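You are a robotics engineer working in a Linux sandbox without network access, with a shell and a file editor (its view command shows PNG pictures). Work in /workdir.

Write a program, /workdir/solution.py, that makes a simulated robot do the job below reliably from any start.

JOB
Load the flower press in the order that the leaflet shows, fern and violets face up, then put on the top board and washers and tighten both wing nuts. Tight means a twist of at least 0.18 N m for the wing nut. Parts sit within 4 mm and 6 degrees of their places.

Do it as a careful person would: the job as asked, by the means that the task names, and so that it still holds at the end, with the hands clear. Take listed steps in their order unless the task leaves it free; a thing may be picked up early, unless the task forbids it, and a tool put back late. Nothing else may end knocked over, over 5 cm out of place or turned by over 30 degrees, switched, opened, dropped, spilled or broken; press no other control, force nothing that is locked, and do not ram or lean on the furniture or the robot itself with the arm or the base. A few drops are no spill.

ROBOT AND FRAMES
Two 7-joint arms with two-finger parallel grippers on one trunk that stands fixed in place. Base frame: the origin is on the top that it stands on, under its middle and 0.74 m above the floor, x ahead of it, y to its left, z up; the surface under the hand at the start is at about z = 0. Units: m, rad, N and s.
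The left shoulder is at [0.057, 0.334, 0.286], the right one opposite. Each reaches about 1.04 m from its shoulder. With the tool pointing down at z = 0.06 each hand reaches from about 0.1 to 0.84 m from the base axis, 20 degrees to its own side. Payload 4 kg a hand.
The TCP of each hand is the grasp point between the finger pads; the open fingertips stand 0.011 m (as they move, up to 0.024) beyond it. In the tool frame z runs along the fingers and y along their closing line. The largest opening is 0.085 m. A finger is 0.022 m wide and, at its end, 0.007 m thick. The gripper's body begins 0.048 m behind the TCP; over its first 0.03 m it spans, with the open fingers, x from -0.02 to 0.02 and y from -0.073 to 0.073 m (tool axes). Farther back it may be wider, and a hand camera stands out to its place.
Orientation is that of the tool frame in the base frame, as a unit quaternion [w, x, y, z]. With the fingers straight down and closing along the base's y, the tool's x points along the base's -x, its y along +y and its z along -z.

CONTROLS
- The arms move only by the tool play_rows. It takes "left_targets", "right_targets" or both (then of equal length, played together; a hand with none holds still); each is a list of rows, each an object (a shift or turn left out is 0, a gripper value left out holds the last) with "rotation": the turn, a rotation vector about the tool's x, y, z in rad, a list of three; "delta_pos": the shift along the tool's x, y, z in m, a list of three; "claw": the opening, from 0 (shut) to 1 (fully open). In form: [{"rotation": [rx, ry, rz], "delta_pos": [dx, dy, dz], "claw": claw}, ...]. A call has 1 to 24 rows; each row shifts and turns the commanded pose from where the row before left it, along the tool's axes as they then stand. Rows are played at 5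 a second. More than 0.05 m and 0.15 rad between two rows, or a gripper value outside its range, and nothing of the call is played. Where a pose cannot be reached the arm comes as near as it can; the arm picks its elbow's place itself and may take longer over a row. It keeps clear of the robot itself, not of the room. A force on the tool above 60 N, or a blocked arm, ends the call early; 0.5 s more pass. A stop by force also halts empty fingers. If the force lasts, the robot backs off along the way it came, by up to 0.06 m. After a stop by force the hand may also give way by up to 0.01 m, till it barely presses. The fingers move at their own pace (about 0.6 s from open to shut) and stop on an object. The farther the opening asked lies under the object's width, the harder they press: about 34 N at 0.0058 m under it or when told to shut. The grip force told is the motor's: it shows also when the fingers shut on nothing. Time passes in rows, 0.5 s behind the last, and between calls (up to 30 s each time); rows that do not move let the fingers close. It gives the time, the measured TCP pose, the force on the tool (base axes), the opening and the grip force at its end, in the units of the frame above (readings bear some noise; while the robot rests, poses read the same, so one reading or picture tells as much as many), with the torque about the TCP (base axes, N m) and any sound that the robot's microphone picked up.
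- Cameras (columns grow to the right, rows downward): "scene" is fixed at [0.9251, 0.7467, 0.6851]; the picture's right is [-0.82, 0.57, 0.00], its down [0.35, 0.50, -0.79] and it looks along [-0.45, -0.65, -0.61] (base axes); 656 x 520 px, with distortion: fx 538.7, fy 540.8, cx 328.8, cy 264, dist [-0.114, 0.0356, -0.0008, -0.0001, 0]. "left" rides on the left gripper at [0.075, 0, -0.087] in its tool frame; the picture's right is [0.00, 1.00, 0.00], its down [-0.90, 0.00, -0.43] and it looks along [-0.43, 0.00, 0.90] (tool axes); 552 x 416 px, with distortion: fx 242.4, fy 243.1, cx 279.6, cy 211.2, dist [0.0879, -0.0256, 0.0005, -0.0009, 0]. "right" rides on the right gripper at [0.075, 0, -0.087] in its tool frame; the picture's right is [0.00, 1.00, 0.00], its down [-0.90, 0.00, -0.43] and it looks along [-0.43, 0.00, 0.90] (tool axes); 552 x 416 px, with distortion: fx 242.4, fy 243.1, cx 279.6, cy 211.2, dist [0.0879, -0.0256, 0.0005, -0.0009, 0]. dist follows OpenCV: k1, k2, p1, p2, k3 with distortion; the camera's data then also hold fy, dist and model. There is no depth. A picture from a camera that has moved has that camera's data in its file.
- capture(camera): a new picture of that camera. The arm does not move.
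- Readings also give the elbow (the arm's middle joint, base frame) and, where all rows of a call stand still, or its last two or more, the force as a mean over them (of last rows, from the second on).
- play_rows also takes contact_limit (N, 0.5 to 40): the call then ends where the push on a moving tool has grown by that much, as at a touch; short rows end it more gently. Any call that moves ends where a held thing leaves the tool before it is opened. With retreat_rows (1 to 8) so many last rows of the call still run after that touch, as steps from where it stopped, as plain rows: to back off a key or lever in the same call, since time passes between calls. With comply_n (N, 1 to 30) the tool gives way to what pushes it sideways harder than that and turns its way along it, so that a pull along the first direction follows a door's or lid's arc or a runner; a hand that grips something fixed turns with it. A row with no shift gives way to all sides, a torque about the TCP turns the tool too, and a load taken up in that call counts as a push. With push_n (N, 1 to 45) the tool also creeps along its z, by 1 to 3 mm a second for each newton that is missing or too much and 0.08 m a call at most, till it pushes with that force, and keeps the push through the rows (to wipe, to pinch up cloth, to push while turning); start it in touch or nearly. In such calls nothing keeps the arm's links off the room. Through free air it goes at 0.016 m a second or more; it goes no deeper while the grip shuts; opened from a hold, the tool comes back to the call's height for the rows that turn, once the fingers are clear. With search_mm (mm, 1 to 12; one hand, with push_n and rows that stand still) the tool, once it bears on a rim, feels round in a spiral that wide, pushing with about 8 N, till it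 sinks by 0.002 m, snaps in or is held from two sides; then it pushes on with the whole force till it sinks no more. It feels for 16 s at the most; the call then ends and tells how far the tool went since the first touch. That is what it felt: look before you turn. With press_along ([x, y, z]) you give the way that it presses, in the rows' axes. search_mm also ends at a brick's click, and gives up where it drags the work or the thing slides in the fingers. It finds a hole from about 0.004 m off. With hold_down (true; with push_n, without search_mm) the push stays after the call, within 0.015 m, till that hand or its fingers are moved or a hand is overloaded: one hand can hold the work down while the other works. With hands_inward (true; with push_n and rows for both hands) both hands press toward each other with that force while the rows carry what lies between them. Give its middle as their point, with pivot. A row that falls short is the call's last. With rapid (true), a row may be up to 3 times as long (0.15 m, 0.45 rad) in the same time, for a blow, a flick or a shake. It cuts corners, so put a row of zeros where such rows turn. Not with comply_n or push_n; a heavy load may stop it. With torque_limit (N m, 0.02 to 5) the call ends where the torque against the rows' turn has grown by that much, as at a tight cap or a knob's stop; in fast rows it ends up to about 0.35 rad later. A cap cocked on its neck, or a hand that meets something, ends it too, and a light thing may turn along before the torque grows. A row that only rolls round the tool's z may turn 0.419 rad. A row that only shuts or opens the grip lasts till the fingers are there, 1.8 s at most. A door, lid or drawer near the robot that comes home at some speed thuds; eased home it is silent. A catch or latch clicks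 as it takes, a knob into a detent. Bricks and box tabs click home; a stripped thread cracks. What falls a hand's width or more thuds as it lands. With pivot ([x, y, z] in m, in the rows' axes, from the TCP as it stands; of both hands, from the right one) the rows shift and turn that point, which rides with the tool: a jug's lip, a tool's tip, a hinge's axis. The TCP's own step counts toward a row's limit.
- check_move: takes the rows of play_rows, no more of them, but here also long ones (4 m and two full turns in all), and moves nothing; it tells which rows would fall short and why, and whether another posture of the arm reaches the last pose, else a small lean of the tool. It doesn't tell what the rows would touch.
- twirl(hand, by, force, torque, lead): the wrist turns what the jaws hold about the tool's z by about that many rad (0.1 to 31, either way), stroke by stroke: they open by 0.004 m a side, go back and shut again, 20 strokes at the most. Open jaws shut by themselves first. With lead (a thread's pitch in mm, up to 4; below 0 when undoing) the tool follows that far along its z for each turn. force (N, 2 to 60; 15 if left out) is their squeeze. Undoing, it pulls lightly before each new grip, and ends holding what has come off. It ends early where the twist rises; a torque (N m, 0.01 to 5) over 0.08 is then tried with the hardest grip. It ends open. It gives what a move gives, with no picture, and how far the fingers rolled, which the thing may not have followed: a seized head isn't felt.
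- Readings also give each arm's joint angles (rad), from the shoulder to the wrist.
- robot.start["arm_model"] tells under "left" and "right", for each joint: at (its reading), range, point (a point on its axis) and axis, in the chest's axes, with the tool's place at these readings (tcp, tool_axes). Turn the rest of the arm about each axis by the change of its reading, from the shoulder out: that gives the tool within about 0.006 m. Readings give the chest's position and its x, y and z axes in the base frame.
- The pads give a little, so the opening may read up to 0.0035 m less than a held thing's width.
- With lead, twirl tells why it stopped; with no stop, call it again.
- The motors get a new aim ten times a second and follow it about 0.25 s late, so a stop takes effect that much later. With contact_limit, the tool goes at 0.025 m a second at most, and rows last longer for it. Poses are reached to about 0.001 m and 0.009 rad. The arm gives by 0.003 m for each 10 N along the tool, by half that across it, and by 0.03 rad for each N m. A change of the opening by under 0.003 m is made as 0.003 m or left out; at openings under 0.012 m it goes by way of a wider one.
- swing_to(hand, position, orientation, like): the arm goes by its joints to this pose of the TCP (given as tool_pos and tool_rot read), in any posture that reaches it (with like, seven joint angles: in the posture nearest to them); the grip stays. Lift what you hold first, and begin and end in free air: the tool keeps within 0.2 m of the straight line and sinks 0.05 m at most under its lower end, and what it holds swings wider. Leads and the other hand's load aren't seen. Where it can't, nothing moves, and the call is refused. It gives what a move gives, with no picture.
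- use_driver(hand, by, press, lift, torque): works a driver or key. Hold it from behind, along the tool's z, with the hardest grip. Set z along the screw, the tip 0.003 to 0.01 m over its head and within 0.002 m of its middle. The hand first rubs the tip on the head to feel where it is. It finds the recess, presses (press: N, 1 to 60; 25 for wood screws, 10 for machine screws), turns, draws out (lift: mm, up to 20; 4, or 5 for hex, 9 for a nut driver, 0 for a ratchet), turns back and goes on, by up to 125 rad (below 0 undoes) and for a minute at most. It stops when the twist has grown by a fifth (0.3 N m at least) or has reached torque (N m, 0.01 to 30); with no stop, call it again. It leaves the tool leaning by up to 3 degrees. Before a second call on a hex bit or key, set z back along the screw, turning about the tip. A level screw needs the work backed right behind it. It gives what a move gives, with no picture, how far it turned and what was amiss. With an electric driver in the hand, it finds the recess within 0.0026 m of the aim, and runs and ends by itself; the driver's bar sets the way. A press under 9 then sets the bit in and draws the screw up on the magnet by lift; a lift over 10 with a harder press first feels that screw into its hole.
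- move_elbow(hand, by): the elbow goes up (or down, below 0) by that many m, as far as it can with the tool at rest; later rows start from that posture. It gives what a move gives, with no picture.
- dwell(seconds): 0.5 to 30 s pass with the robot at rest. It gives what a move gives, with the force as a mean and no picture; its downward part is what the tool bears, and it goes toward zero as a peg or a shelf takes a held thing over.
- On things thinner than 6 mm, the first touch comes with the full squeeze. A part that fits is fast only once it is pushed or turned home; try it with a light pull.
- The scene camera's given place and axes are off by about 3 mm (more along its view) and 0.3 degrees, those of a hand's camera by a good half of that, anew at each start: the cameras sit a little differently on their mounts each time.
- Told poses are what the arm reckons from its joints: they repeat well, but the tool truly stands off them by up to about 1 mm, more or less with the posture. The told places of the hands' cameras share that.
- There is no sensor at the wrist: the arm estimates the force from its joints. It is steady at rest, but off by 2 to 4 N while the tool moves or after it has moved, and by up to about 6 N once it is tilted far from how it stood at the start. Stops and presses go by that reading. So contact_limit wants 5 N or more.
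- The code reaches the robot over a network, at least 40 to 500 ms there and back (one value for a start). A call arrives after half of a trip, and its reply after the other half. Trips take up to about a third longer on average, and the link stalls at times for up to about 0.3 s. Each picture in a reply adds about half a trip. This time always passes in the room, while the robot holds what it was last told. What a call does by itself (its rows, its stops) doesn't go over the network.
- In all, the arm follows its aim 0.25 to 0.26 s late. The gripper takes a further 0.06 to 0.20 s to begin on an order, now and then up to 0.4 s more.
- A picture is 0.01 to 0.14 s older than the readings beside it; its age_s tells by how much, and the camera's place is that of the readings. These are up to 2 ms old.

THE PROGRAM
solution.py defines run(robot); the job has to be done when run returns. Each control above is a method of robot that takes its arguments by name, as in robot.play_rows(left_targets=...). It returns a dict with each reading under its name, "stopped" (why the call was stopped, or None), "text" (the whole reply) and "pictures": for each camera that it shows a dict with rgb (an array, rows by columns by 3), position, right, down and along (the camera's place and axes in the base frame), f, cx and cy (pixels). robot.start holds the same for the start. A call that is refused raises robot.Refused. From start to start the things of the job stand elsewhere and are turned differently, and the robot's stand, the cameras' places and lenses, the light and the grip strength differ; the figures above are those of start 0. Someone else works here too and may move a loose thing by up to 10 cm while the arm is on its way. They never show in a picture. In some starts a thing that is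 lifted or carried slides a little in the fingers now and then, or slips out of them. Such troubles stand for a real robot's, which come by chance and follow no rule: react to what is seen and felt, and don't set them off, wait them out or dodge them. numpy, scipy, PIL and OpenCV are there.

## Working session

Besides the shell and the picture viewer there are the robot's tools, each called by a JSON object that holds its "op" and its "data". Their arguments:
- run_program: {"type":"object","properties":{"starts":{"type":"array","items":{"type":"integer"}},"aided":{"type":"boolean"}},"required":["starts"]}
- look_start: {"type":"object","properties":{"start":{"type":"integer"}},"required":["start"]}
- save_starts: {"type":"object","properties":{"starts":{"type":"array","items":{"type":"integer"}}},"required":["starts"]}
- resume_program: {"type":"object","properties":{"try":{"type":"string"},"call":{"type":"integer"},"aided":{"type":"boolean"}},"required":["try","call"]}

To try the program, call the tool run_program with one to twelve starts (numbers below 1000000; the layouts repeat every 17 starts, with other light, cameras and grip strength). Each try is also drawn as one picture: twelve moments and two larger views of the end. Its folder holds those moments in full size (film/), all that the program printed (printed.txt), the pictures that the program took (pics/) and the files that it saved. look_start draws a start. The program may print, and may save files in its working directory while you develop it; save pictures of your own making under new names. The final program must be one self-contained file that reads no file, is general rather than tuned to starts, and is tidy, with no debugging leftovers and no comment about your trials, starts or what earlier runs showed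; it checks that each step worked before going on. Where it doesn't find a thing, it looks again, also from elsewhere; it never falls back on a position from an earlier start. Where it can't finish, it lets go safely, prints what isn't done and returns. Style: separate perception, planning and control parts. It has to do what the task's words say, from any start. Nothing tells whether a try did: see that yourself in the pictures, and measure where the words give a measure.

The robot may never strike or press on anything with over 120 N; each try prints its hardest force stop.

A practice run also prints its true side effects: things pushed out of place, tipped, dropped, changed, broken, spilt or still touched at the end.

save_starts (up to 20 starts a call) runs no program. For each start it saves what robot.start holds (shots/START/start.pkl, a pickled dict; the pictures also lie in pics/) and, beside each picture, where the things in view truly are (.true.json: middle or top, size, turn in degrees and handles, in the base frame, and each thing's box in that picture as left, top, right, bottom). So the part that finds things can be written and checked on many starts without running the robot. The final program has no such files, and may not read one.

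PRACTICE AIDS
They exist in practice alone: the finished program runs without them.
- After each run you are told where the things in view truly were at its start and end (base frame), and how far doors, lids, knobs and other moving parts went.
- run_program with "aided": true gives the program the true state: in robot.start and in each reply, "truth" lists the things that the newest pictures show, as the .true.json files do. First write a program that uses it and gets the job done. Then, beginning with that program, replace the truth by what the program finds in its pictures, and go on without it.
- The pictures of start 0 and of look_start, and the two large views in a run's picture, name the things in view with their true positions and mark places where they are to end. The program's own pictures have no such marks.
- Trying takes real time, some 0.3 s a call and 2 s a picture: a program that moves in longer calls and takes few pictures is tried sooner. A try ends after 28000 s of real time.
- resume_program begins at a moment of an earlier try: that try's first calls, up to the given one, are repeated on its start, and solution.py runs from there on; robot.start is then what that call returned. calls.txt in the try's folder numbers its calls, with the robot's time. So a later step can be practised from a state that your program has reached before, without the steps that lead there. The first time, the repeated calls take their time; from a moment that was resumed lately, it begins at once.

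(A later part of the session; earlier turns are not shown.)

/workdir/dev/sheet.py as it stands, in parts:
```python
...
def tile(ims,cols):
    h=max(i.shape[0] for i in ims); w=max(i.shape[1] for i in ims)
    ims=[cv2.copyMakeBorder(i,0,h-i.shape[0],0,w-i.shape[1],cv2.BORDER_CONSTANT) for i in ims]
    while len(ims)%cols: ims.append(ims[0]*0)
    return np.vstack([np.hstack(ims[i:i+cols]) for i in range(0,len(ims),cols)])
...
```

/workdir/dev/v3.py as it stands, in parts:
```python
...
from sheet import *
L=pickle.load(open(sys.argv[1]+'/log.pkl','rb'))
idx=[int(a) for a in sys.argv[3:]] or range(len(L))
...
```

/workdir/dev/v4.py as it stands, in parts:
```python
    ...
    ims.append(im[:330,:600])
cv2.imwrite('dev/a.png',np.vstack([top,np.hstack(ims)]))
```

```bash
cd /workdir; cat src/20_planning.py
```

```text
# ======================================================================================
# Planning: what the arms can reach, what they would touch, and the way between two poses
# ======================================================================================

UPPER_ARM, FOREARM, HAND_LENGTH = 0.421, 0.3145, 0.3095
REACH_RANGE = (0.262, 0.712)        # shoulder to wrist
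WRIST_BEND_RANGE = (0.30, 1.95)
ROLL_OVERRUN = 0.35                 # the elbow's swing adds this much to the last joint's range
ROW_SHIFT, ROW_TURN, ROW_ROLL = 0.045, 0.14, 0.30
TRAVEL_HEIGHT = 0.115
HIGH_TRAVEL = 0.36


def shoulder(side):
    return np.array([0.058, 0.333 * side, 0.286])


def hand_spheres(gap):
    """Spheres (x, y, z, radius) round the hand in tool axes; the first four are the fingers."""
    tip = fingertip_depth(gap)
    spheres = [(0, s * (gap / 2 + 0.003), tip - back, 0.012) for s in (1, -1) for back in (0.010, 0.030)]
    for s in (1, -1):
        spheres += [(0, s * (gap / 2 + 0.012), -0.035, 0.021), (0, s * (0.036 + 0.2 * gap), -0.062, 0.022),
                    (-0.039, s * 0.012, -0.096, 0.021), (0.060, s * 0.027, -0.153, 0.024)]
    spheres += [(0.080, 0, -0.099, 0.021), (0, 0, -0.100, 0.041), (0, 0, -0.135, 0.041)]
    spheres += [(0, 0, -back, 0.047) for back in (0.18, 0.22, 0.265, HAND_LENGTH)]
    return np.array(spheres)


def reference_posture(side, poses):
    """Elbow, wrist, reach, wrist bend and hand roll for these poses, with the elbow straight up."""
    axes = tool_axes(poses)
    along = axes[:, :, 2]
    wrist = poses[:, :3] - HAND_LENGTH * along
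    reach = np.linalg.norm(wrist - shoulder(side), axis=1)
    out = unit(wrist - shoulder(side))
    span = np.clip(reach, 0.11, UPPER_ARM + FOREARM - 1e-4)
    ahead = (UPPER_ARM ** 2 - FOREARM ** 2 + span ** 2) / (2 * span)
    above = np.sqrt(np.maximum(UPPER_ARM ** 2 - ahead ** 2, 0))
    elbow = shoulder(side) + out * ahead[:, None] + unit(UP - out * out[:, 2:]) * above[:, None]
    forearm = unit(wrist - elbow)
    bend = np.arccos(np.clip(np.sum(forearm * along, axis=1), -1, 1))
    hinge = unit(np.cross(forearm, along))
    roll = side * np.arctan2(-np.sum(np.cross(hinge, axes[:, :, 1]) * along, axis=1),
                             np.sum(hinge * axes[:, :, 1], axis=1))
    return elbow, wrist, reach, bend, roll


def capsule_distance(points, a, b, radius):
    share = np.clip((points - a) @ (b - a) / max((b - a) @ (b - a), 1e-12), 0, 1)
    return np.linalg.norm(points - a - share[..., None] * (b - a), axis=-1) - radius


def box_distance(points, body, half_size):
    excess = np.abs(body.to_local(points)) - half_size
    return np.linalg.norm(np.maximum(excess, 0), axis=-1) + np.minimum(excess.max(axis=-1), 0)


def leaflet_distance(points, leaflet):
    """Distance to the wedge that the leaning leaflet and its foot take up."""
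    on_sheet = leaflet.to_local(points)
    back = -(points - leaflet.position) @ unit(leaflet.axes[:, 2] * [1, 1, 0])
    across = np.abs(on_sheet[..., 0]) - LEAFLET_WIDTH / 2
    profile = np.maximum.reduce([on_sheet[..., 2], on_sheet[..., 1] - LEAFLET_LENGTH, -back, back - 0.195,
                                 points[..., 2] - LEAFLET_LENGTH * np.cos(LEAFLET_LEAN)])
    return np.hypot(np.maximum(across, 0), np.maximum(profile, 0)) + np.minimum(np.maximum(across, profile), 0)


@dataclass
class Layout:
    """What is known of the table, as far as the hands have to keep clear of it."""
    press: Body = None
    leaflet: Body = None
    racks: list = field(default_factory=list)
    layers: list = field(default_factory=list)      # those that still lie about
    floor: float = 0.0                              # the hands stay above this height


@dataclass
class Planner:
    """Plans for one arm, with the other arm standing still."""
    side: int
    layout: Layout
    other_arm: list = field(default_factory=list)   # capsules (end, end, radius)
    gap: float = MAX_GAP
    load: float = 0.0                               # half the length of a carried layer

    def clearance(self, poses, at_work=False):
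        """For each pose, the room that is left beyond the safety margins; negative is too near.

        At work, the fingers are meant to be among the things on the table and are not checked.
        """
        poses = np.atleast_2d(poses)
        spheres = hand_spheres(self.gap)
        if self.load:
            spheres = np.vstack([[(x, 0, 0.012, 0.032) for x in np.linspace(-1, 1, 4) * (self.load - 0.018)],
                                 spheres])
        fingers = 8 if self.load else 4
        hand = poses[:, None, :3] + np.einsum("nij,kj->nki", tool_axes(poses), spheres[:, :3])
        elbow, wrist = reference_posture(self.side, poses)[:2]
        root = shoulder(self.side)
        links = [wrist + share * (elbow - wrist) for share in (0.2, 0.4, 0.6, 0.8, 1.0)]
        links += [elbow + share * (root - elbow) for share in (0.25, 0.5)]
        points = np.concatenate([hand, np.stack(links, axis=1)], axis=1)
        radii = np.concatenate([spheres[:, 3], np.full(len(links), 0.047)])

        room = np.full(points.shape[:2], np.inf)
        fixed = [(np.array([-0.01, 0, 0.0]), np.array([-0.01, 0, 0.06]), 0.058),
                 (np.array([-0.01, 0, 0.0]), np.array([-0.10, 0, 0.9]), 0.03)]
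        for a, b, radius in fixed + self.other_arm:
            room = np.minimum(room, capsule_distance(points, a, b, radius) - 0.012)
        own = np.minimum(capsule_distance(hand, root * [1, 1, 0], root, 0.048),
                         [capsule_distance(h, root, e, 0.047) for h, e in zip(hand, elbow)])
        room[:, :len(spheres)] = np.minimum(room[:, :len(spheres)], own - 0.012)
        if self.layout.leaflet is not None:
            room = np.minimum(room, leaflet_distance(points, self.layout.leaflet) - 0.014)
        low = self.low_things(points) - 0.004
        low[:, :fingers if at_work else fingers - 4] = np.inf
        return (np.minimum(room, low) - radii).min(axis=1)

    def low_things(self, points):
        layout = self.layout
        distance = points[..., 2] - layout.floor
        for rack in layout.racks:
            distance = np.minimum(distance, box_distance(points, rack, [RACK_SIZE[0] / 2, RACK_SIZE[1] / 2, 0.008]))
        for layer in layout.layers:
            distance = np.minimum(distance, box_distance(points, layer, np.array(LAYER_SIZE[layer.kind]) * [0.5, 0.5, 0]))
        if layout.press is not None:
            distance = np.minimum(distance, box_distance(points, layout.press, [0.098, 0.038, 0.030]))
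            for stud in studs_of(layout.press):
                distance = np.minimum(distance, capsule_distance(points, stud - 0.02 * UP, stud, 0.012))
        return distance

    def in_reach(self, poses):
        _, _, reach, bend, _ = reference_posture(self.side, np.atleast_2d(poses))
        return ((reach > REACH_RANGE[0]) & (reach < REACH_RANGE[1])
                & (bend > WRIST_BEND_RANGE[0]) & (bend < WRIST_BEND_RANGE[1]))

    def allows(self, poses, at_work=False):
        """Whether the arm can take all these poses."""
        return bool(self.in_reach(poses).all() and self.clearance(poses, at_work).min() > 0)

    def roll_at(self, pose):
        """The hand's roll at this pose, from 0 to a full turn: the last joint's range."""
        return reference_posture(self.side, pose[None])[4][0] % (2 * np.pi)

    def effort(self, start, roll, goal):
        """About how many rows it takes from start, where the hand's roll is roll, to goal."""
        goal_roll = self.roll_at(goal)
        cramped = max(0.0, abs(goal_roll - np.pi) - 2.5)
        swing = np.hypot(goal_roll - roll, goal[4] - start[4])
        return max(np.linalg.norm(goal[:3] - start[:3]) / ROW_SHIFT, swing / ROW_TURN) + 25 * cramped

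    def passable(self, waypoints, roll, slack):
        poses = path_poses(waypoints, 0.025, 0.15)
        _, _, reach, bend, rolls = reference_posture(self.side, poses)
        rolls = np.unwrap(rolls)
        rolls += 2 * np.pi * np.round((roll - rolls[0]) / (2 * np.pi))
        limit = max(np.pi + ROLL_OVERRUN, abs(rolls[0] - np.pi) + 0.2)
        if np.abs(rolls - np.pi).max() > limit or abs(rolls[-1] - np.pi) > np.pi + ROLL_OVERRUN:
            return False
        if reach.min() < min(REACH_RANGE[0], reach[0]) - 0.005 or reach.max() > max(REACH_RANGE[1], reach[0]) + 0.005:
            return False
        if bend.min() < min(WRIST_BEND_RANGE[0], bend[0]) - 0.05 or bend.max() > WRIST_BEND_RANGE[1] + 0.05:
            return False
        return self.clearance(poses).min() > slack

    def routes(self, start, roll, goal):
        """Yields free ways from start to goal as lists of waypoints, the quickest first."""
        slack = min(0.0, self.clearance(np.array([start, goal])).min() - 0.001)
        root = shoulder(self.side)
        options = []
        for winding in (-1, 0, 1):
            end = goal.copy()
            end[3] = start[3] + wrap(goal[3] - start[3]) + 2 * np.pi * winding
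            bearing = [np.arctan2(*(pose[:2] - root[:2])[::-1]) for pose in (start, end)]
            end_roll = roll + self.side * (end[3] - start[3] - wrap(bearing[1] - bearing[0]))
            if abs(end_roll - np.pi) > np.pi + 1.6:
                continue
            cramped = 25 * max(0.0, abs(end_roll - np.pi) - 2.5)
            ways = [[]]
            for height in (TRAVEL_HEIGHT, 0.2, HIGH_TRAVEL):
                ways.append([raised(pose, max(0.0, height - pose[2])) for pose in (start, end)])
            level = max(start[2], end[2], TRAVEL_HEIGHT)
            for x, y, z in itertools.product((0.3, 0.42, 0.55), (-0.36, -0.18, 0.0, 0.18, 0.36), (level, HIGH_TRAVEL)):
                if np.hypot(x - root[0], y - root[1]) < 0.66:
                    early, late = np.array([x, y, z, start[3], 0, 0]), np.array([x, y, z, end[3], 0, 0])
                    ways += [[(early + late) / 2], [early], [late], [early, late]]
                    ways.append([raised(start, z - start[2]), (early + late) / 2, raised(end, z - end[2])])
            options += [(path_rows([start, *way, end]) + cramped + 2 * len(way), [start, *way, end]) for way in ways]
        for _, waypoints in sorted(options, key=lambda option: option[0]):
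            if self.passable(waypoints, roll, slack):
                yield waypoints[1:]


def studs_of(press):
    """The tops of both studs; the press's own point is the middle of its base's top."""
    return press.to_world([[s * STUD_OFFSET, 0, STUD_TOP - BASE_SIZE[2]] for s in (-1, 1)])


def leg_rows(a, b, shift=ROW_SHIFT, swing=ROW_TURN):
    tilting = np.abs(b[4:] - a[4:]).sum()
    return max(np.linalg.norm(b[:3] - a[:3]) / shift, np.hypot(b[3] - a[3], tilting) / swing)


def path_rows(waypoints):
    return sum(leg_rows(a, b) for a, b in zip(waypoints, waypoints[1:]))


def path_poses(waypoints, shift=ROW_SHIFT, swing=ROW_TURN):
    """The waypoints with evenly spaced poses between them."""
    poses = [waypoints[0][None]]
    for a, b in zip(waypoints, waypoints[1:]):
        steps = int(np.ceil(leg_rows(a, b, shift, swing) - 1e-6))
        poses.append(np.linspace(a, b, steps + 1)[1:])
    return np.vstack(poses)


def viewpoint(target, distance, yaw, pitch):
    """The tool pose at which the hand's camera looks at target from that distance."""
    pose = np.array([0, 0, 0, yaw, pitch, 0.0])
    return shifted(pose, target - tool_axes(pose) @ (CAMERA_OFFSET + distance * CAMERA_AXIS))
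```

```bash
cd /workdir; cat src/30_control.py; cat dev/exp1.py; cat dev/build.sh; cat dev/sheet.py
```

```text
# ======================================================================================
# Control: the arms
# ======================================================================================

MAX_ROWS = 24


def rows_along(poses):
    """Rows for play_rows that lead through these poses."""
    axes = tool_axes(poses)
    return [{"delta_pos": (axes[i].T @ (poses[i + 1, :3] - poses[i, :3])).tolist(),
             "rotation": Rotation.from_matrix(axes[i].T @ axes[i + 1]).as_rotvec().tolist()}
            for i in range(len(poses) - 1)]


class Arm:
    """One arm. Rows are relative to the commanded pose, so that pose is tracked here."""

    def __init__(self, robot, name, readings, layout):
        self.robot, self.name, self.readings, self.layout = robot, name, readings, layout
        self.side = SIDES[name]
        self.model = robot.start["arm_model"][name]
        self.command = np.zeros(6)
        self.command = self.pose
        self.other = None
        self.load = 0.0

    def reading(self, name):
        return self.readings[f"{self.name}_{name}"]

    @property
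    def pose(self):
        w, x, y, z = self.reading("tool_rot")
        return tool_pose(self.reading("tool_pos"), Rotation.from_quat([x, y, z, w]).as_matrix(), self.command[3])

    @property
    def frame(self):
        return tool_frame(self.pose)

    @property
    def gap(self):
        return self.reading("finger_gap")

    @property
    def roll(self):
        return np.pi - self.reading("joint angles")[6]

    def capsules(self):
        """The arm as it stands, for the other arm to keep clear of."""
        frame, root = self.frame, shoulder(self.side)
        elbow, wrist = np.array(self.reading("elbow")), frame.to_world([0, 0, -HAND_LENGTH])
        links = [(root * [1, 1, 0], root, 0.048), (root, elbow, 0.047), (elbow, wrist, 0.047),
                 (wrist, frame.to_world([0, 0, -0.17]), 0.047)]
        hand = frame.to_world(hand_spheres(self.gap)[:-4, :3])
        return links + [(centre, centre, radius) for centre, radius in zip(hand, hand_spheres(self.gap)[:, 3])]

    def planner(self, gap=None, load=None, alone=False):
        """A planner for this arm; alone, it assumes that the other arm gets out of the way."""
        others = self.other.capsules()
        return Planner(self.side, self.layout, others[:1] if alone else others,
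                       self.gap if gap is None else gap, self.load if load is None else load)

    def call(self, control, **arguments):
        try:
            reply = getattr(self.robot, control)(**arguments)
        except self.robot.Refused as refusal:
            raise Trouble(f"the {self.name} arm refused {control}: {refusal}") from refusal
        self.readings.update(reply)
        return reply

    def play(self, rows, **options):
        return self.call("play_rows", **{f"{self.name}_targets": rows}, **options)

    def move(self, *waypoints, gap=None, step=ROW_SHIFT, swing=ROW_TURN, **options):
        """Moves along straight legs. Returns why the move was stopped, or None."""
        poses = path_poses([self.command, *waypoints], step, swing)
        if len(poses) == 1:
            poses = np.array([self.command, waypoints[-1]])
        rows = rows_along(poses)
        if gap is not None:
            rows[0]["claw"] = gap / MAX_GAP
        for first in range(0, len(rows), MAX_ROWS):
            stopped = self.play(rows[first:first + MAX_ROWS], **options)["stopped"]
            aim = poses[min(first + MAX_ROWS, len(rows))]
            if stopped:
                self.command = poses[first + np.argmin(np.linalg.norm(
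                    poses[first:first + MAX_ROWS + 1, :3] - self.reading("tool_pos"), axis=1))].copy()
                self.command = self.pose
                return stopped
            self.command = aim.copy()
            error = self.pose - aim
            if np.linalg.norm(error[:3]) > 0.012 or np.abs(error[3:]).max() > 0.06:
                self.command = self.pose
                return "the arm fell short"
        self.command += error * np.repeat([0.7 if np.linalg.norm(error[:3]) > 0.0012 else 0.3, 0.3], 3)
        return None

    def can_follow(self, waypoints):
        """Asks the robot whether the arm would get along this way."""
        poses = path_poses([self.command, *waypoints])
        if len(poses) == 1:
            return True
        poses = path_poses([self.command, *waypoints], *(np.array([ROW_SHIFT, ROW_TURN]) * max(1, len(poses) / 18)))
        reply = self.robot.check_move(**{f"{self.name}_targets": rows_along(poses)})
        self.last_check = reply
        return "short" not in reply["text"]

    def travel(self, goal, gap=None):
        """Goes to goal by a free way. Returns why the move was stopped, or None."""
        planner = self.planner(max(self.gap, gap or 0.0))
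        for waypoints in itertools.islice(planner.routes(self.command, self.roll, goal), 8):
            if self.can_follow(waypoints):
                return self.move(*waypoints, gap=gap)
        raise Trouble(f"the {self.name} arm finds no free way")

    def set_gap(self, gap):
        self.play([{"claw": gap / MAX_GAP}])
        return self.gap

import pickle
def run(robot):
    T=robot.start['truth']; rd=dict(robot.start); lay=Layout(); log=[]
    arms={n:Arm(robot,n,rd,lay) for n in SIDES}; L,R=arms['left'],arms['right']; L.other=R; R.other=L
    get=lambda n:[t for t in T if n in t['name']]
    t=get('press base')[0]; lay.press=Body.level(*t['centre'][:2],0.02,np.radians(t['yaw']))
    t=get('leaflet')[0]; a=np.radians(t['yaw']); u=heading(a); f=heading(a-np.pi/2); v=-f*0.5+UP*0.866
    lay.leaflet=Body(np.array([*t['centre'][:2],0])+f*0.0965,np.c_[u,v,np.cross(u,v)])
    lay.racks=[Body.level(*t['centre'][:2],0.006,np.radians(t['yaw'])) for t in get('rack')]
    lay.floor=0.0
    def cap(c,tag):
        r=robot.capture(camera=c); log.append((tag,c,r,{k:v for k,v in rd.items() if k not in('pictures','truth','text','arm_model')}))
    def go(arm,pose,tag,gap=None):
        try:
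            s=arm.travel(pose,gap)
        except Trouble as e:
            print(tag,e,np.round(pose,2),getattr(arm,'last_check',{}).get('text')); return False
        print(tag,arm.name,np.round(pose,2),s,'t',rd['time_s'],'roll',round(arm.roll,2),round(arm.planner().roll_at(arm.pose),2),np.round(arm.reading('joint angles'),1))
        return not s
    def park(arm):
        az=arm.side*0.8; p=shoulder(arm.side)+heading(az)*0.38
        go(arm,np.array([p[0],p[1],0.36,arm.command[3],0,0]) if 0.8<arm.roll<5.4 else np.array([p[0],p[1],0.36,az+arm.side*1.0,0,0]),'park')
    def look(arm,target,d,opts,tag,avoid=None):
        pl=arm.planner(); c=[viewpoint(np.array(target),d,y,p) for y,p in opts]
        c=[q for q in c if pl.allows(q) and (avoid is None or all(np.arccos(np.clip((tool_axes(q)@CAMERA_AXIS)@w,-1,1))>0.5 for w in avoid))]
        c.sort(key=lambda q:pl.effort(arm.command,arm.roll,q))
        for q in c[:2]:
            if go(arm,q,tag):
                cap(arm.name,tag); return tool_axes(q)@CAMERA_AXIS
        print('NO VIEW',tag,arm.name,len(c))
    yaws=np.radians(np.arange(0,360,20))
    park(L); print(L.last_check); park(R); cap('scene','scene')
    for arm in (L,R):
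        rack=min(lay.racks,key=lambda r:-arm.side*r.position[1])
        look(arm,rack.position,0.40,[(y,p) for y in yaws for p in(0.2,0.44)],'survey')
        for k in (0,1):
            look(arm,lay.press.position,0.19,[(lay.press.yaw+np.pi/2+k*np.pi,0.44)],'press')
        look(arm,lay.press.position,0.22,[(lay.press.yaw+k*np.pi,0.0) for k in(0,1)],'press')
        for t in get('wing nut')+get('washer'):
            P=np.array(t['centre'])
            n=[sum(a.planner(alone=True).allows(viewpoint(P,0.15,y,p)) for y in yaws for p in(0,0.44)) for a in(arm,arm.other)]
            if n[0]<n[1] or (n[0]==n[1] and arm is R): continue
            seen=[]
            for k in range(3 if 'nut' in t['name'] else 1):
                w=look(arm,P,0.15,[(y,p) for y in yaws for p in((0.44,0.2) if k==0 else (0,-0.2))],t['name'],seen)
                if w is not None: seen.append(w)
        park(arm)
    pickle.dump(log,open('log.pkl','wb'))
#!/bin/bash
# usage: dev/build.sh extra files... (appended after the src parts)
cd /workdir; cat src/*.py "$@" > solution.py; python3 -m py_compile solution.py && wc -l solution.py
import sys,pickle,numpy as np,cv2
def tile(ims,cols):
    h=max(i.shape[0] for i in ims); w=max(i.shape[1] for i in ims)
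    ims=[cv2.copyMakeBorder(i,0,h-i.shape[0],0,w-i.shape[1],cv2.BORDER_CONSTANT) for i in ims]
    while len(ims)%cols: ims.append(ims[0]*0)
    return np.vstack([np.hstack(ims[i:i+cols]) for i in range(0,len(ims),cols)])
def proj(p,X):
    R=np.array([p['right'],p['down'],p['along']]); K=np.array([[p['f'],0,p['cx']],[0,p['fy'],p['cy']],[0,0,1]])
    Y=(np.atleast_2d(X)-p['position'])@R.T
    return cv2.projectPoints(Y.astype(float),np.zeros(3),np.zeros(3),K,np.array(p['dist'],float))[0][:,0]
def crop(p,X,r,scale):
    u=proj(p,X)[0]
    im=cv2.getRectSubPix(p['rgb'],(2*r,2*r),tuple(map(float,u)))
    return cv2.resize(im,None,fx=scale,fy=scale,interpolation=cv2.INTER_CUBIC)[:,:,::-1]
def rect(p,o,u,v,w,h,res):
    U,V=np.meshgrid(np.arange(-w/2,w/2,res),np.arange(h/2,-h/2,-res))
    X=np.array(o)+U[...,None]*np.array(u)+V[...,None]*np.array(v)
    m=proj(p,X.reshape(-1,3)).reshape(*U.shape,2).astype(np.float32)
    return cv2.remap(p['rgb'],m[...,0],m[...,1],cv2.INTER_CUBIC)[:,:,::-1].copy()
def grid(im,res,step,col=(255,255,0)):
    h,w=im.shape[:2]; o=im.copy()
    for k in range(-100,100):
        x=int(round(w/2+k*step/res)); y=int(round(h/2+k*step/res))
        c=(0,0,255) if k==0 else col
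        cv2.line(o,(x,0),(x,h),c,1); cv2.line(o,(0,y),(w,y),c,1)
    return cv2.addWeighted(im,0.7,o,0.3,0)
def ray(p,uv):
    K=np.array([[p['f'],0,p['cx']],[0,p['fy'],p['cy']],[0,0,1]])
    n=cv2.undistortPoints(np.array(uv,float).reshape(-1,1,2),K,np.array(p['dist'],float))[:,0]
    d=np.c_[n,np.ones(len(n))]@np.array([p['right'],p['down'],p['along']])
    return d/np.linalg.norm(d,axis=1,keepdims=True)
def onz(p,uv,z):
    d=ray(p,uv); return p['position']+d*((z-p['position'][2])/d[:,2:3])
```

```bash
cd /workdir; sed -n 1,3p runs/010_start2/printed.txt | cut -c1-900; cat > dev/v5.py <<'E'
import sys,pickle,numpy as np,cv2
sys.path.insert(0,'dev')
from sheet import *
log=pickle.load(open(sys.argv[1]+'/log.pkl','rb'))
idx=[int(a) for a in sys.argv[3:]] or range(len(log))
ims=[]
for i in idx:
    tag,cam,r=log[i][:3]
    im=r['pictures'][cam]['rgb'][:,:,::-1].copy()
    if cam=='scene': im=cv2.resize(im,(552,416))
    cv2.putText(im,f'{i} {tag} {cam}',(5,18),0,0.6,(0,0,255),2)
    ims.append(im)
cv2.imwrite('dev/a.png',tile(ims,int(sys.argv[2])))
print([(i,l[0],l[1]) for i,l in enumerate(log)])
E
python3 dev/v5.py runs/010_start5 3 0 1 2 3 4 5 6 7 8
```

```text
park left [0.32 0.61 0.36 1.8  0.   0.  ] None t 3.2 roll 1.14 1.0 [-1.4  0.2 -0.7  1.5  0.1  1.5  2. ]
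{'stopped': None, 'text': 'every row is in reach', 'every row is in reach': '', 'truth': [{'name': 'press base', 'centre': [0.403, 0.021, 0.032], 'size': [0.196, 0.076, 0.063], 'yaw': 135.0, 'tilt': 0, 'foot_top_z': [0.0, 0.063]}, {'name': 'vent card', 'centre': [0.671, -0.053, 0.016], 'size': [0.172, 0.05, 0.003], 'yaw': 132.0, 'tilt': 0, 'foot_top_z': [0.014, 0.017]}, {'name': 'fern blotter', 'centre': [0.225, 0.178, 0.015], 'size': [0.172, 0.05, 0.002], 'yaw': 135.0, 'tilt': 0, 'foot_top_z': [0.014, 0.016]}, {'name': 'cover blotter', 'centre': [0.549, -0.163, 0.015], 'size': [0.172, 0.05, 0.002], 'yaw': 132.0, 'tilt': 0, 'foot_top_z': [0.014, 0.016]}, {'name': 'vent card', 'centre': [0.488, -0.217, 0.016], 'size': [0.172, 0.05, 0.003], 'yaw': 132.0, 'tilt': 0, 'foot_top_z': [0.014, 0.017]}, {'name': 'violet blotter', 'centre': [0.61, -0.108, 0.015], 'size': [0.172, 0.05, 0.002], 'yaw'
park right [ 0.32 -0.61  0.36 -1.8   0.    0.  ] None t 6.6 roll 0.98 1.0 [-0.8  0.2  0.   1.5 -0.   1.5  2.2]
[(0, 'scene', 'scene'), (1, 'survey', 'left'), (2, 'press', 'left'), (3, 'press', 'left'), (4, 'press', 'left'), (5, 'wing nut', 'left'), (6, 'wing nut', 'left'), (7, 'wing nut', 'left'), (8, 'wing nut', 'left'), (9, 'wing nut', 'left'), (10, 'wing nut', 'left'), (11, 'washer', 'left'), (12, 'washer', 'left'), (13, 'survey', 'right'), (14, 'press', 'right'), (15, 'press', 'right')]
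```

View /workdir/dev/a.png

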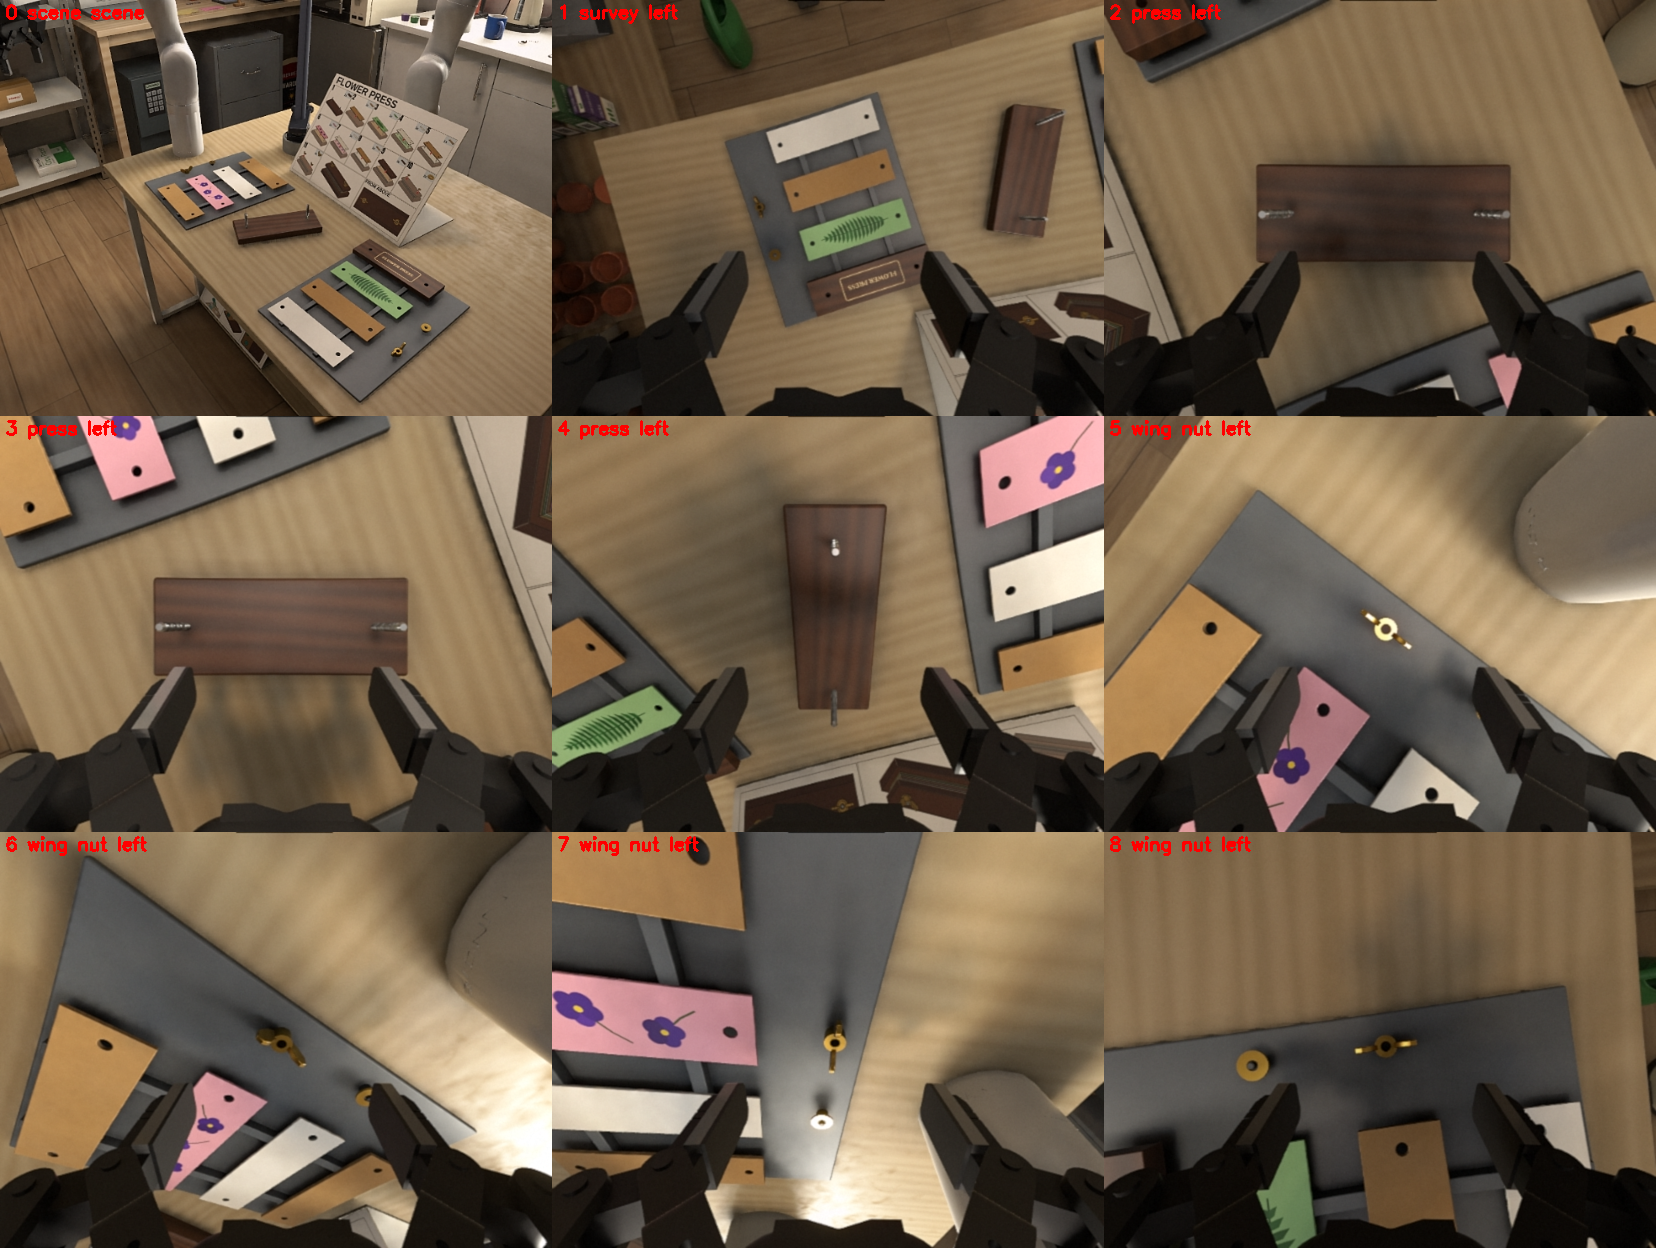

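```bash
cd /workdir; cat > dev/v6.py <<'E'
import sys,pickle,numpy as np,cv2
sys.path.insert(0,'dev')
from sheet import *
ims=[]
for s in (2,5,8,9,13,15):
    log=pickle.load(open(f'runs/010_start{s}/log.pkl','rb'))
    for i,(tag,cam,r,rd) in enumerate(log):
        if tag in('wing nut','washer'):
            p=r['pictures'][cam]
            im=cv2.resize(p['rgb'][211-50:211+50,280-50:280+50,::-1],None,fx=2,fy=2,interpolation=cv2.INTER_CUBIC)
            cv2.putText(im,f'{s}:{i}',(2,14),0,0.5,(0,0,255),1)
            ims.append(im)
cv2.imwrite('dev/a.png',tile(ims,8))
E
python3 dev/v6.py; python3 - <<'E'
import json,glob
for s in range(17):
    T={}
    import pickle
    f=sorted(glob.glob(f'/workdir/shots/{s}/**/*.true.json',recursive=True))
    L=[]
    for g in f:
        d=json.load(open(g)); d=d if isinstance(d,list) else d.get('things',d)
        for t in d:
            k=(t['name'],tuple(t['centre']))
            if k not in T: T[k]=t
    print(s,[(k[1],t['yaw'],t['tilt']) for k,t in T.items() if 'nut' in k[0]],[ (k[1],t['yaw']) for k,t in T.items() if 'press' in k[0]])
E
```

```text
0 [((0.496, -0.302, 0.013), 64.0, 90), ((0.502, 0.478, 0.016), -173.0, 0)] [((0.45, 0.08, 0.032), 90.0), ((0.175, -0.016, 0.133), 92.0)]
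1 [((0.489, -0.417, 0.016), 176.0, 0), ((0.35, 0.444, 0.007), -145.0, 90)] [((0.45, -0.02, 0.032), 90.0), ((0.17, -0.02, 0.133), 90.0)]
2 [((0.703, -0.243, 0.007), -84.0, 90), ((0.026, 0.235, 0.007), -76.0, 90)] [((0.403, 0.021, 0.032), 135.0), ((0.259, -0.231, 0.133), 133.0)]
3 [((0.515, -0.401, 0.013), 78.0, 90), ((0.497, 0.387, 0.016), -174.0, 0)] [((0.45, -0.02, 0.032), 90.0), ((0.17, -0.014, 0.133), 92.0)]
4 [((0.525, -0.402, 0.013), -34.0, 90), ((0.514, 0.359, 0.016), 173.0, 0)] [((0.45, -0.02, 0.032), 90.0), ((0.169, -0.026, 0.133), 89.0)]
5 [((0.199, -0.291, 0.016), 133.0, 0), ((0.749, 0.249, 0.016), 138.0, 0)] [((0.418, -0.006, 0.032), 112.0), ((0.227, 0.2, 0.133), 42.0)]
6 [((0.246, -0.264, 0.013), 42.0, 90), ((0.758, 0.264, 0.016), 140.0, 0)] [((0.445, 0.021, 0.032), 45.0), ((0.253, 0.224, 0.133), 47.0)]
7 [((0.223, -0.286, 0.016), 137.0, 0), ((0.731, 0.371, 0.007), 141.0, 90)] [((0.445, 0.021, 0.032), 45.0), ((0.273, 0.241, 0.133), 40.0)]
8 [((0.215, -0.327, 0.007), -93.0, 90), ((0.759, 0.247, 0.016), 130.0, 0)] [((0.426, -0.018, 0.032), 110.0), ((0.274, 0.24, 0.133), 45.0)]
9 [((0.469, -0.33, 0.007), -115.0, 90), ((0.39, 0.48, 0.008), -9.0, 86)] [((0.45, 0.08, 0.032), 90.0), ((0.183, 0.013, 0.133), 95.0)]
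10 [((0.175, -0.288, 0.007), -41.0, 90), ((0.679, 0.305, 0.013), 38.0, 90)] [((0.445, 0.021, 0.032), 45.0), ((0.249, 0.214, 0.133), 47.0)]
11 [((0.174, -0.282, 0.007), 170.0, 90), ((0.718, 0.373, 0.007), 85.0, 90)] [((0.445, 0.021, 0.032), 45.0), ((0.27, 0.231, 0.133), 46.0)]
12 [((0.51, -0.358, 0.013), -25.0, 90), ((0.562, 0.374, 0.016), -177.0, 0)] [((0.486, -0.013, 0.032), 3.0), ((0.219, -0.012, 0.133), 92.0)]
13 [((0.207, -0.277, 0.012), 117.0, 117), ((0.756, 0.214, 0.016), 133.0, 0)] [((0.445, 0.021, 0.032), 45.0), ((0.235, 0.207, 0.133), 43.0)]
14 [((0.2, -0.288, 0.013), 112.0, 90), ((0.742, 0.221, 0.016), 138.0, 0)] [((0.404, 0.012, 0.032), 132.0), ((0.216, 0.188, 0.133), 41.0)]
15 [((0.507, -0.427, 0.008), -11.0, 132), ((0.516, 0.362, 0.016), 177.0, 0)] [((0.45, -0.02, 0.032), 90.0), ((0.171, -0.013, 0.133), 93.0)]
16 [((0.231, -0.298, 0.016), 135.0, 0), ((0.691, 0.4, 0.007), -107.0, 90)] [((0.445, 0.01, 0.032), -48.0), ((0.237, 0.191, 0.133), 43.0)]
```

View /workdir/dev/a.png

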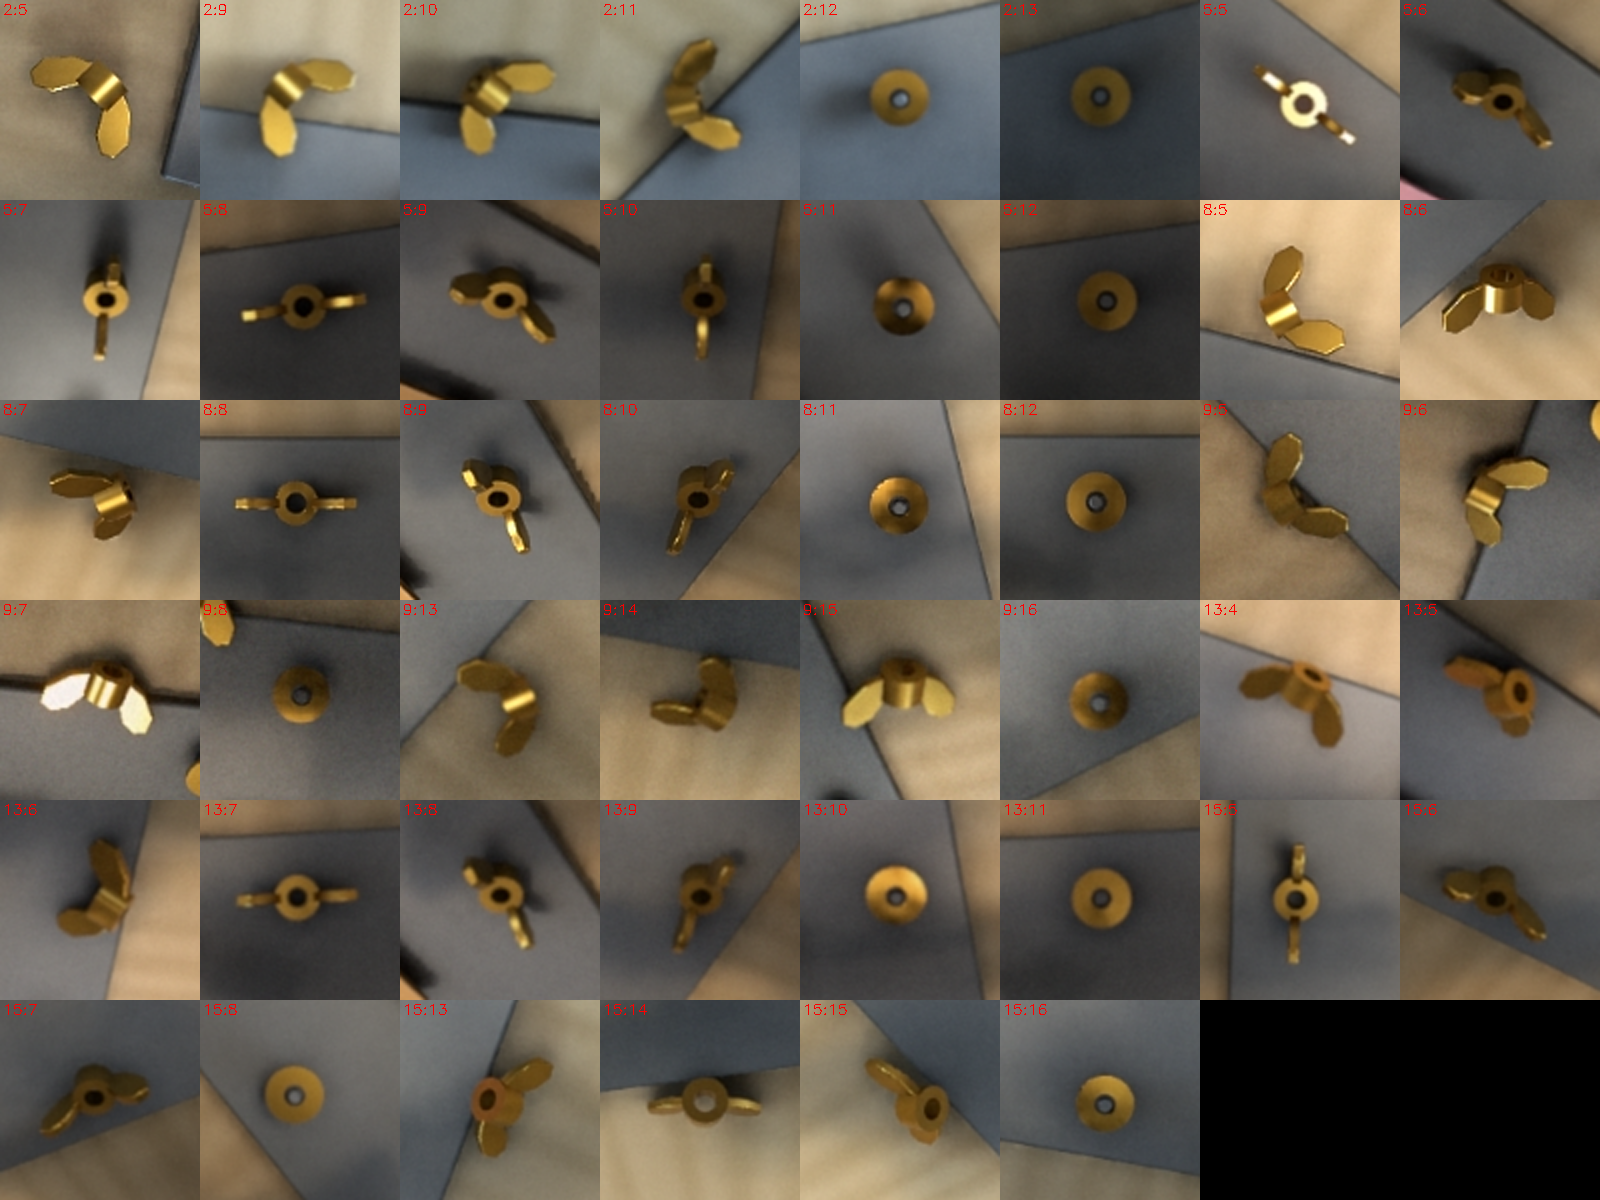

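```bash
cd /workdir; ls shots/3 shots/3/pics; python3 - <<'E'
import json,pickle
d=json.load(open('/workdir/shots/3/pics/000_scene.true.json')); print(str(d)[:700])
s=pickle.load(open('/workdir/shots/3/start.pkl','rb')); p=s['pictures']['left']; print({k:(v if k!='rgb' else v.shape) for k,v in p.items()})
E
python3 -c "import matplotlib; print(matplotlib.__version__)"; python3 - <<'E'
import sys,pickle,numpy as np,cv2
sys.path.insert(0,'/workdir/dev')
from sheet import *
ims=[]
for s in list(range(17,34))+[1000,50001,777777]:
    p=pickle.load(open(f'/workdir/shots/{s}/start.pkl','rb'))['pictures']['scene']
    im=cv2.resize(p['rgb'][:,:,::-1],(328,260),interpolation=cv2.INTER_AREA); cv2.putText(im,str(s),(3,15),0,0.6,(0,0,255),2); ims.append(im)
cv2.imwrite('/workdir/dev/a.png',tile(ims,5))
E
```

```text
shots/3:
pics
start.pkl

shots/3/pics:
000_left.json
000_left.png
000_left.true.json
000_right.json
000_right.png
000_right.true.json
000_scene.json
000_scene.png
000_scene.true.json
{'time_s': 0.0, 'things': [{'name': 'press base', 'centre': [0.45, -0.02, 0.032], 'size': [0.196, 0.076, 0.063], 'yaw': 90.0, 'tilt': 0, 'foot_top_z': [0.0, 0.063], 'box': [299, 215, 386, 293]}, {'name': 'vent card', 'centre': [0.598, -0.289, 0.016], 'size': [0.172, 0.05, 0.003], 'yaw': 80.0, 'tilt': 0, 'foot_top_z': [0.014, 0.017], 'box': [190, 184, 240, 243]}, {'name': 'fern blotter', 'centre': [0.431, 0.245, 0.015], 'size': [0.172, 0.05, 0.002], 'yaw': 96.0, 'tilt': 0, 'foot_top_z': [0.014, 0.016], 'box': [397, 296, 486, 368]}, {'name': 'cover blotter', 'centre': [0.437, -0.26, 0.015], 'size': [0.172, 0.05, 0.002], 'yaw': 80.0, 'tilt': 0, 'foot_top_z': [0.014, 0.016], 'box': [253, 159, 30
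{'position': array([0.3525, 0.1684, 0.3856]), 'right': array([-1.3e-03,  1.0e+00,  4.0e-04]), 'down': array([0.9016, 0.001 , 0.4325]), 'along': array([ 0.4325,  0.001 , -0.9016]), 'f': 242.4, 'cx': 279.6, 'cy': 211.2, 'fy': 243.1, 'dist': array([ 0.0879, -0.0256,  0.0005, -0.0009,  0.    ]), 'model': 'radial', 'age_s': 0.047, 'rgb': (416, 552, 3)}Traceback (most recent call last):
  File "<string>", line 1, in <module>
    import matplotlib; print(matplotlib.__version__)
    ^^^^^^^^^^^^^^^^^
ModuleNotFoundError: No module named 'matplotlib'
```

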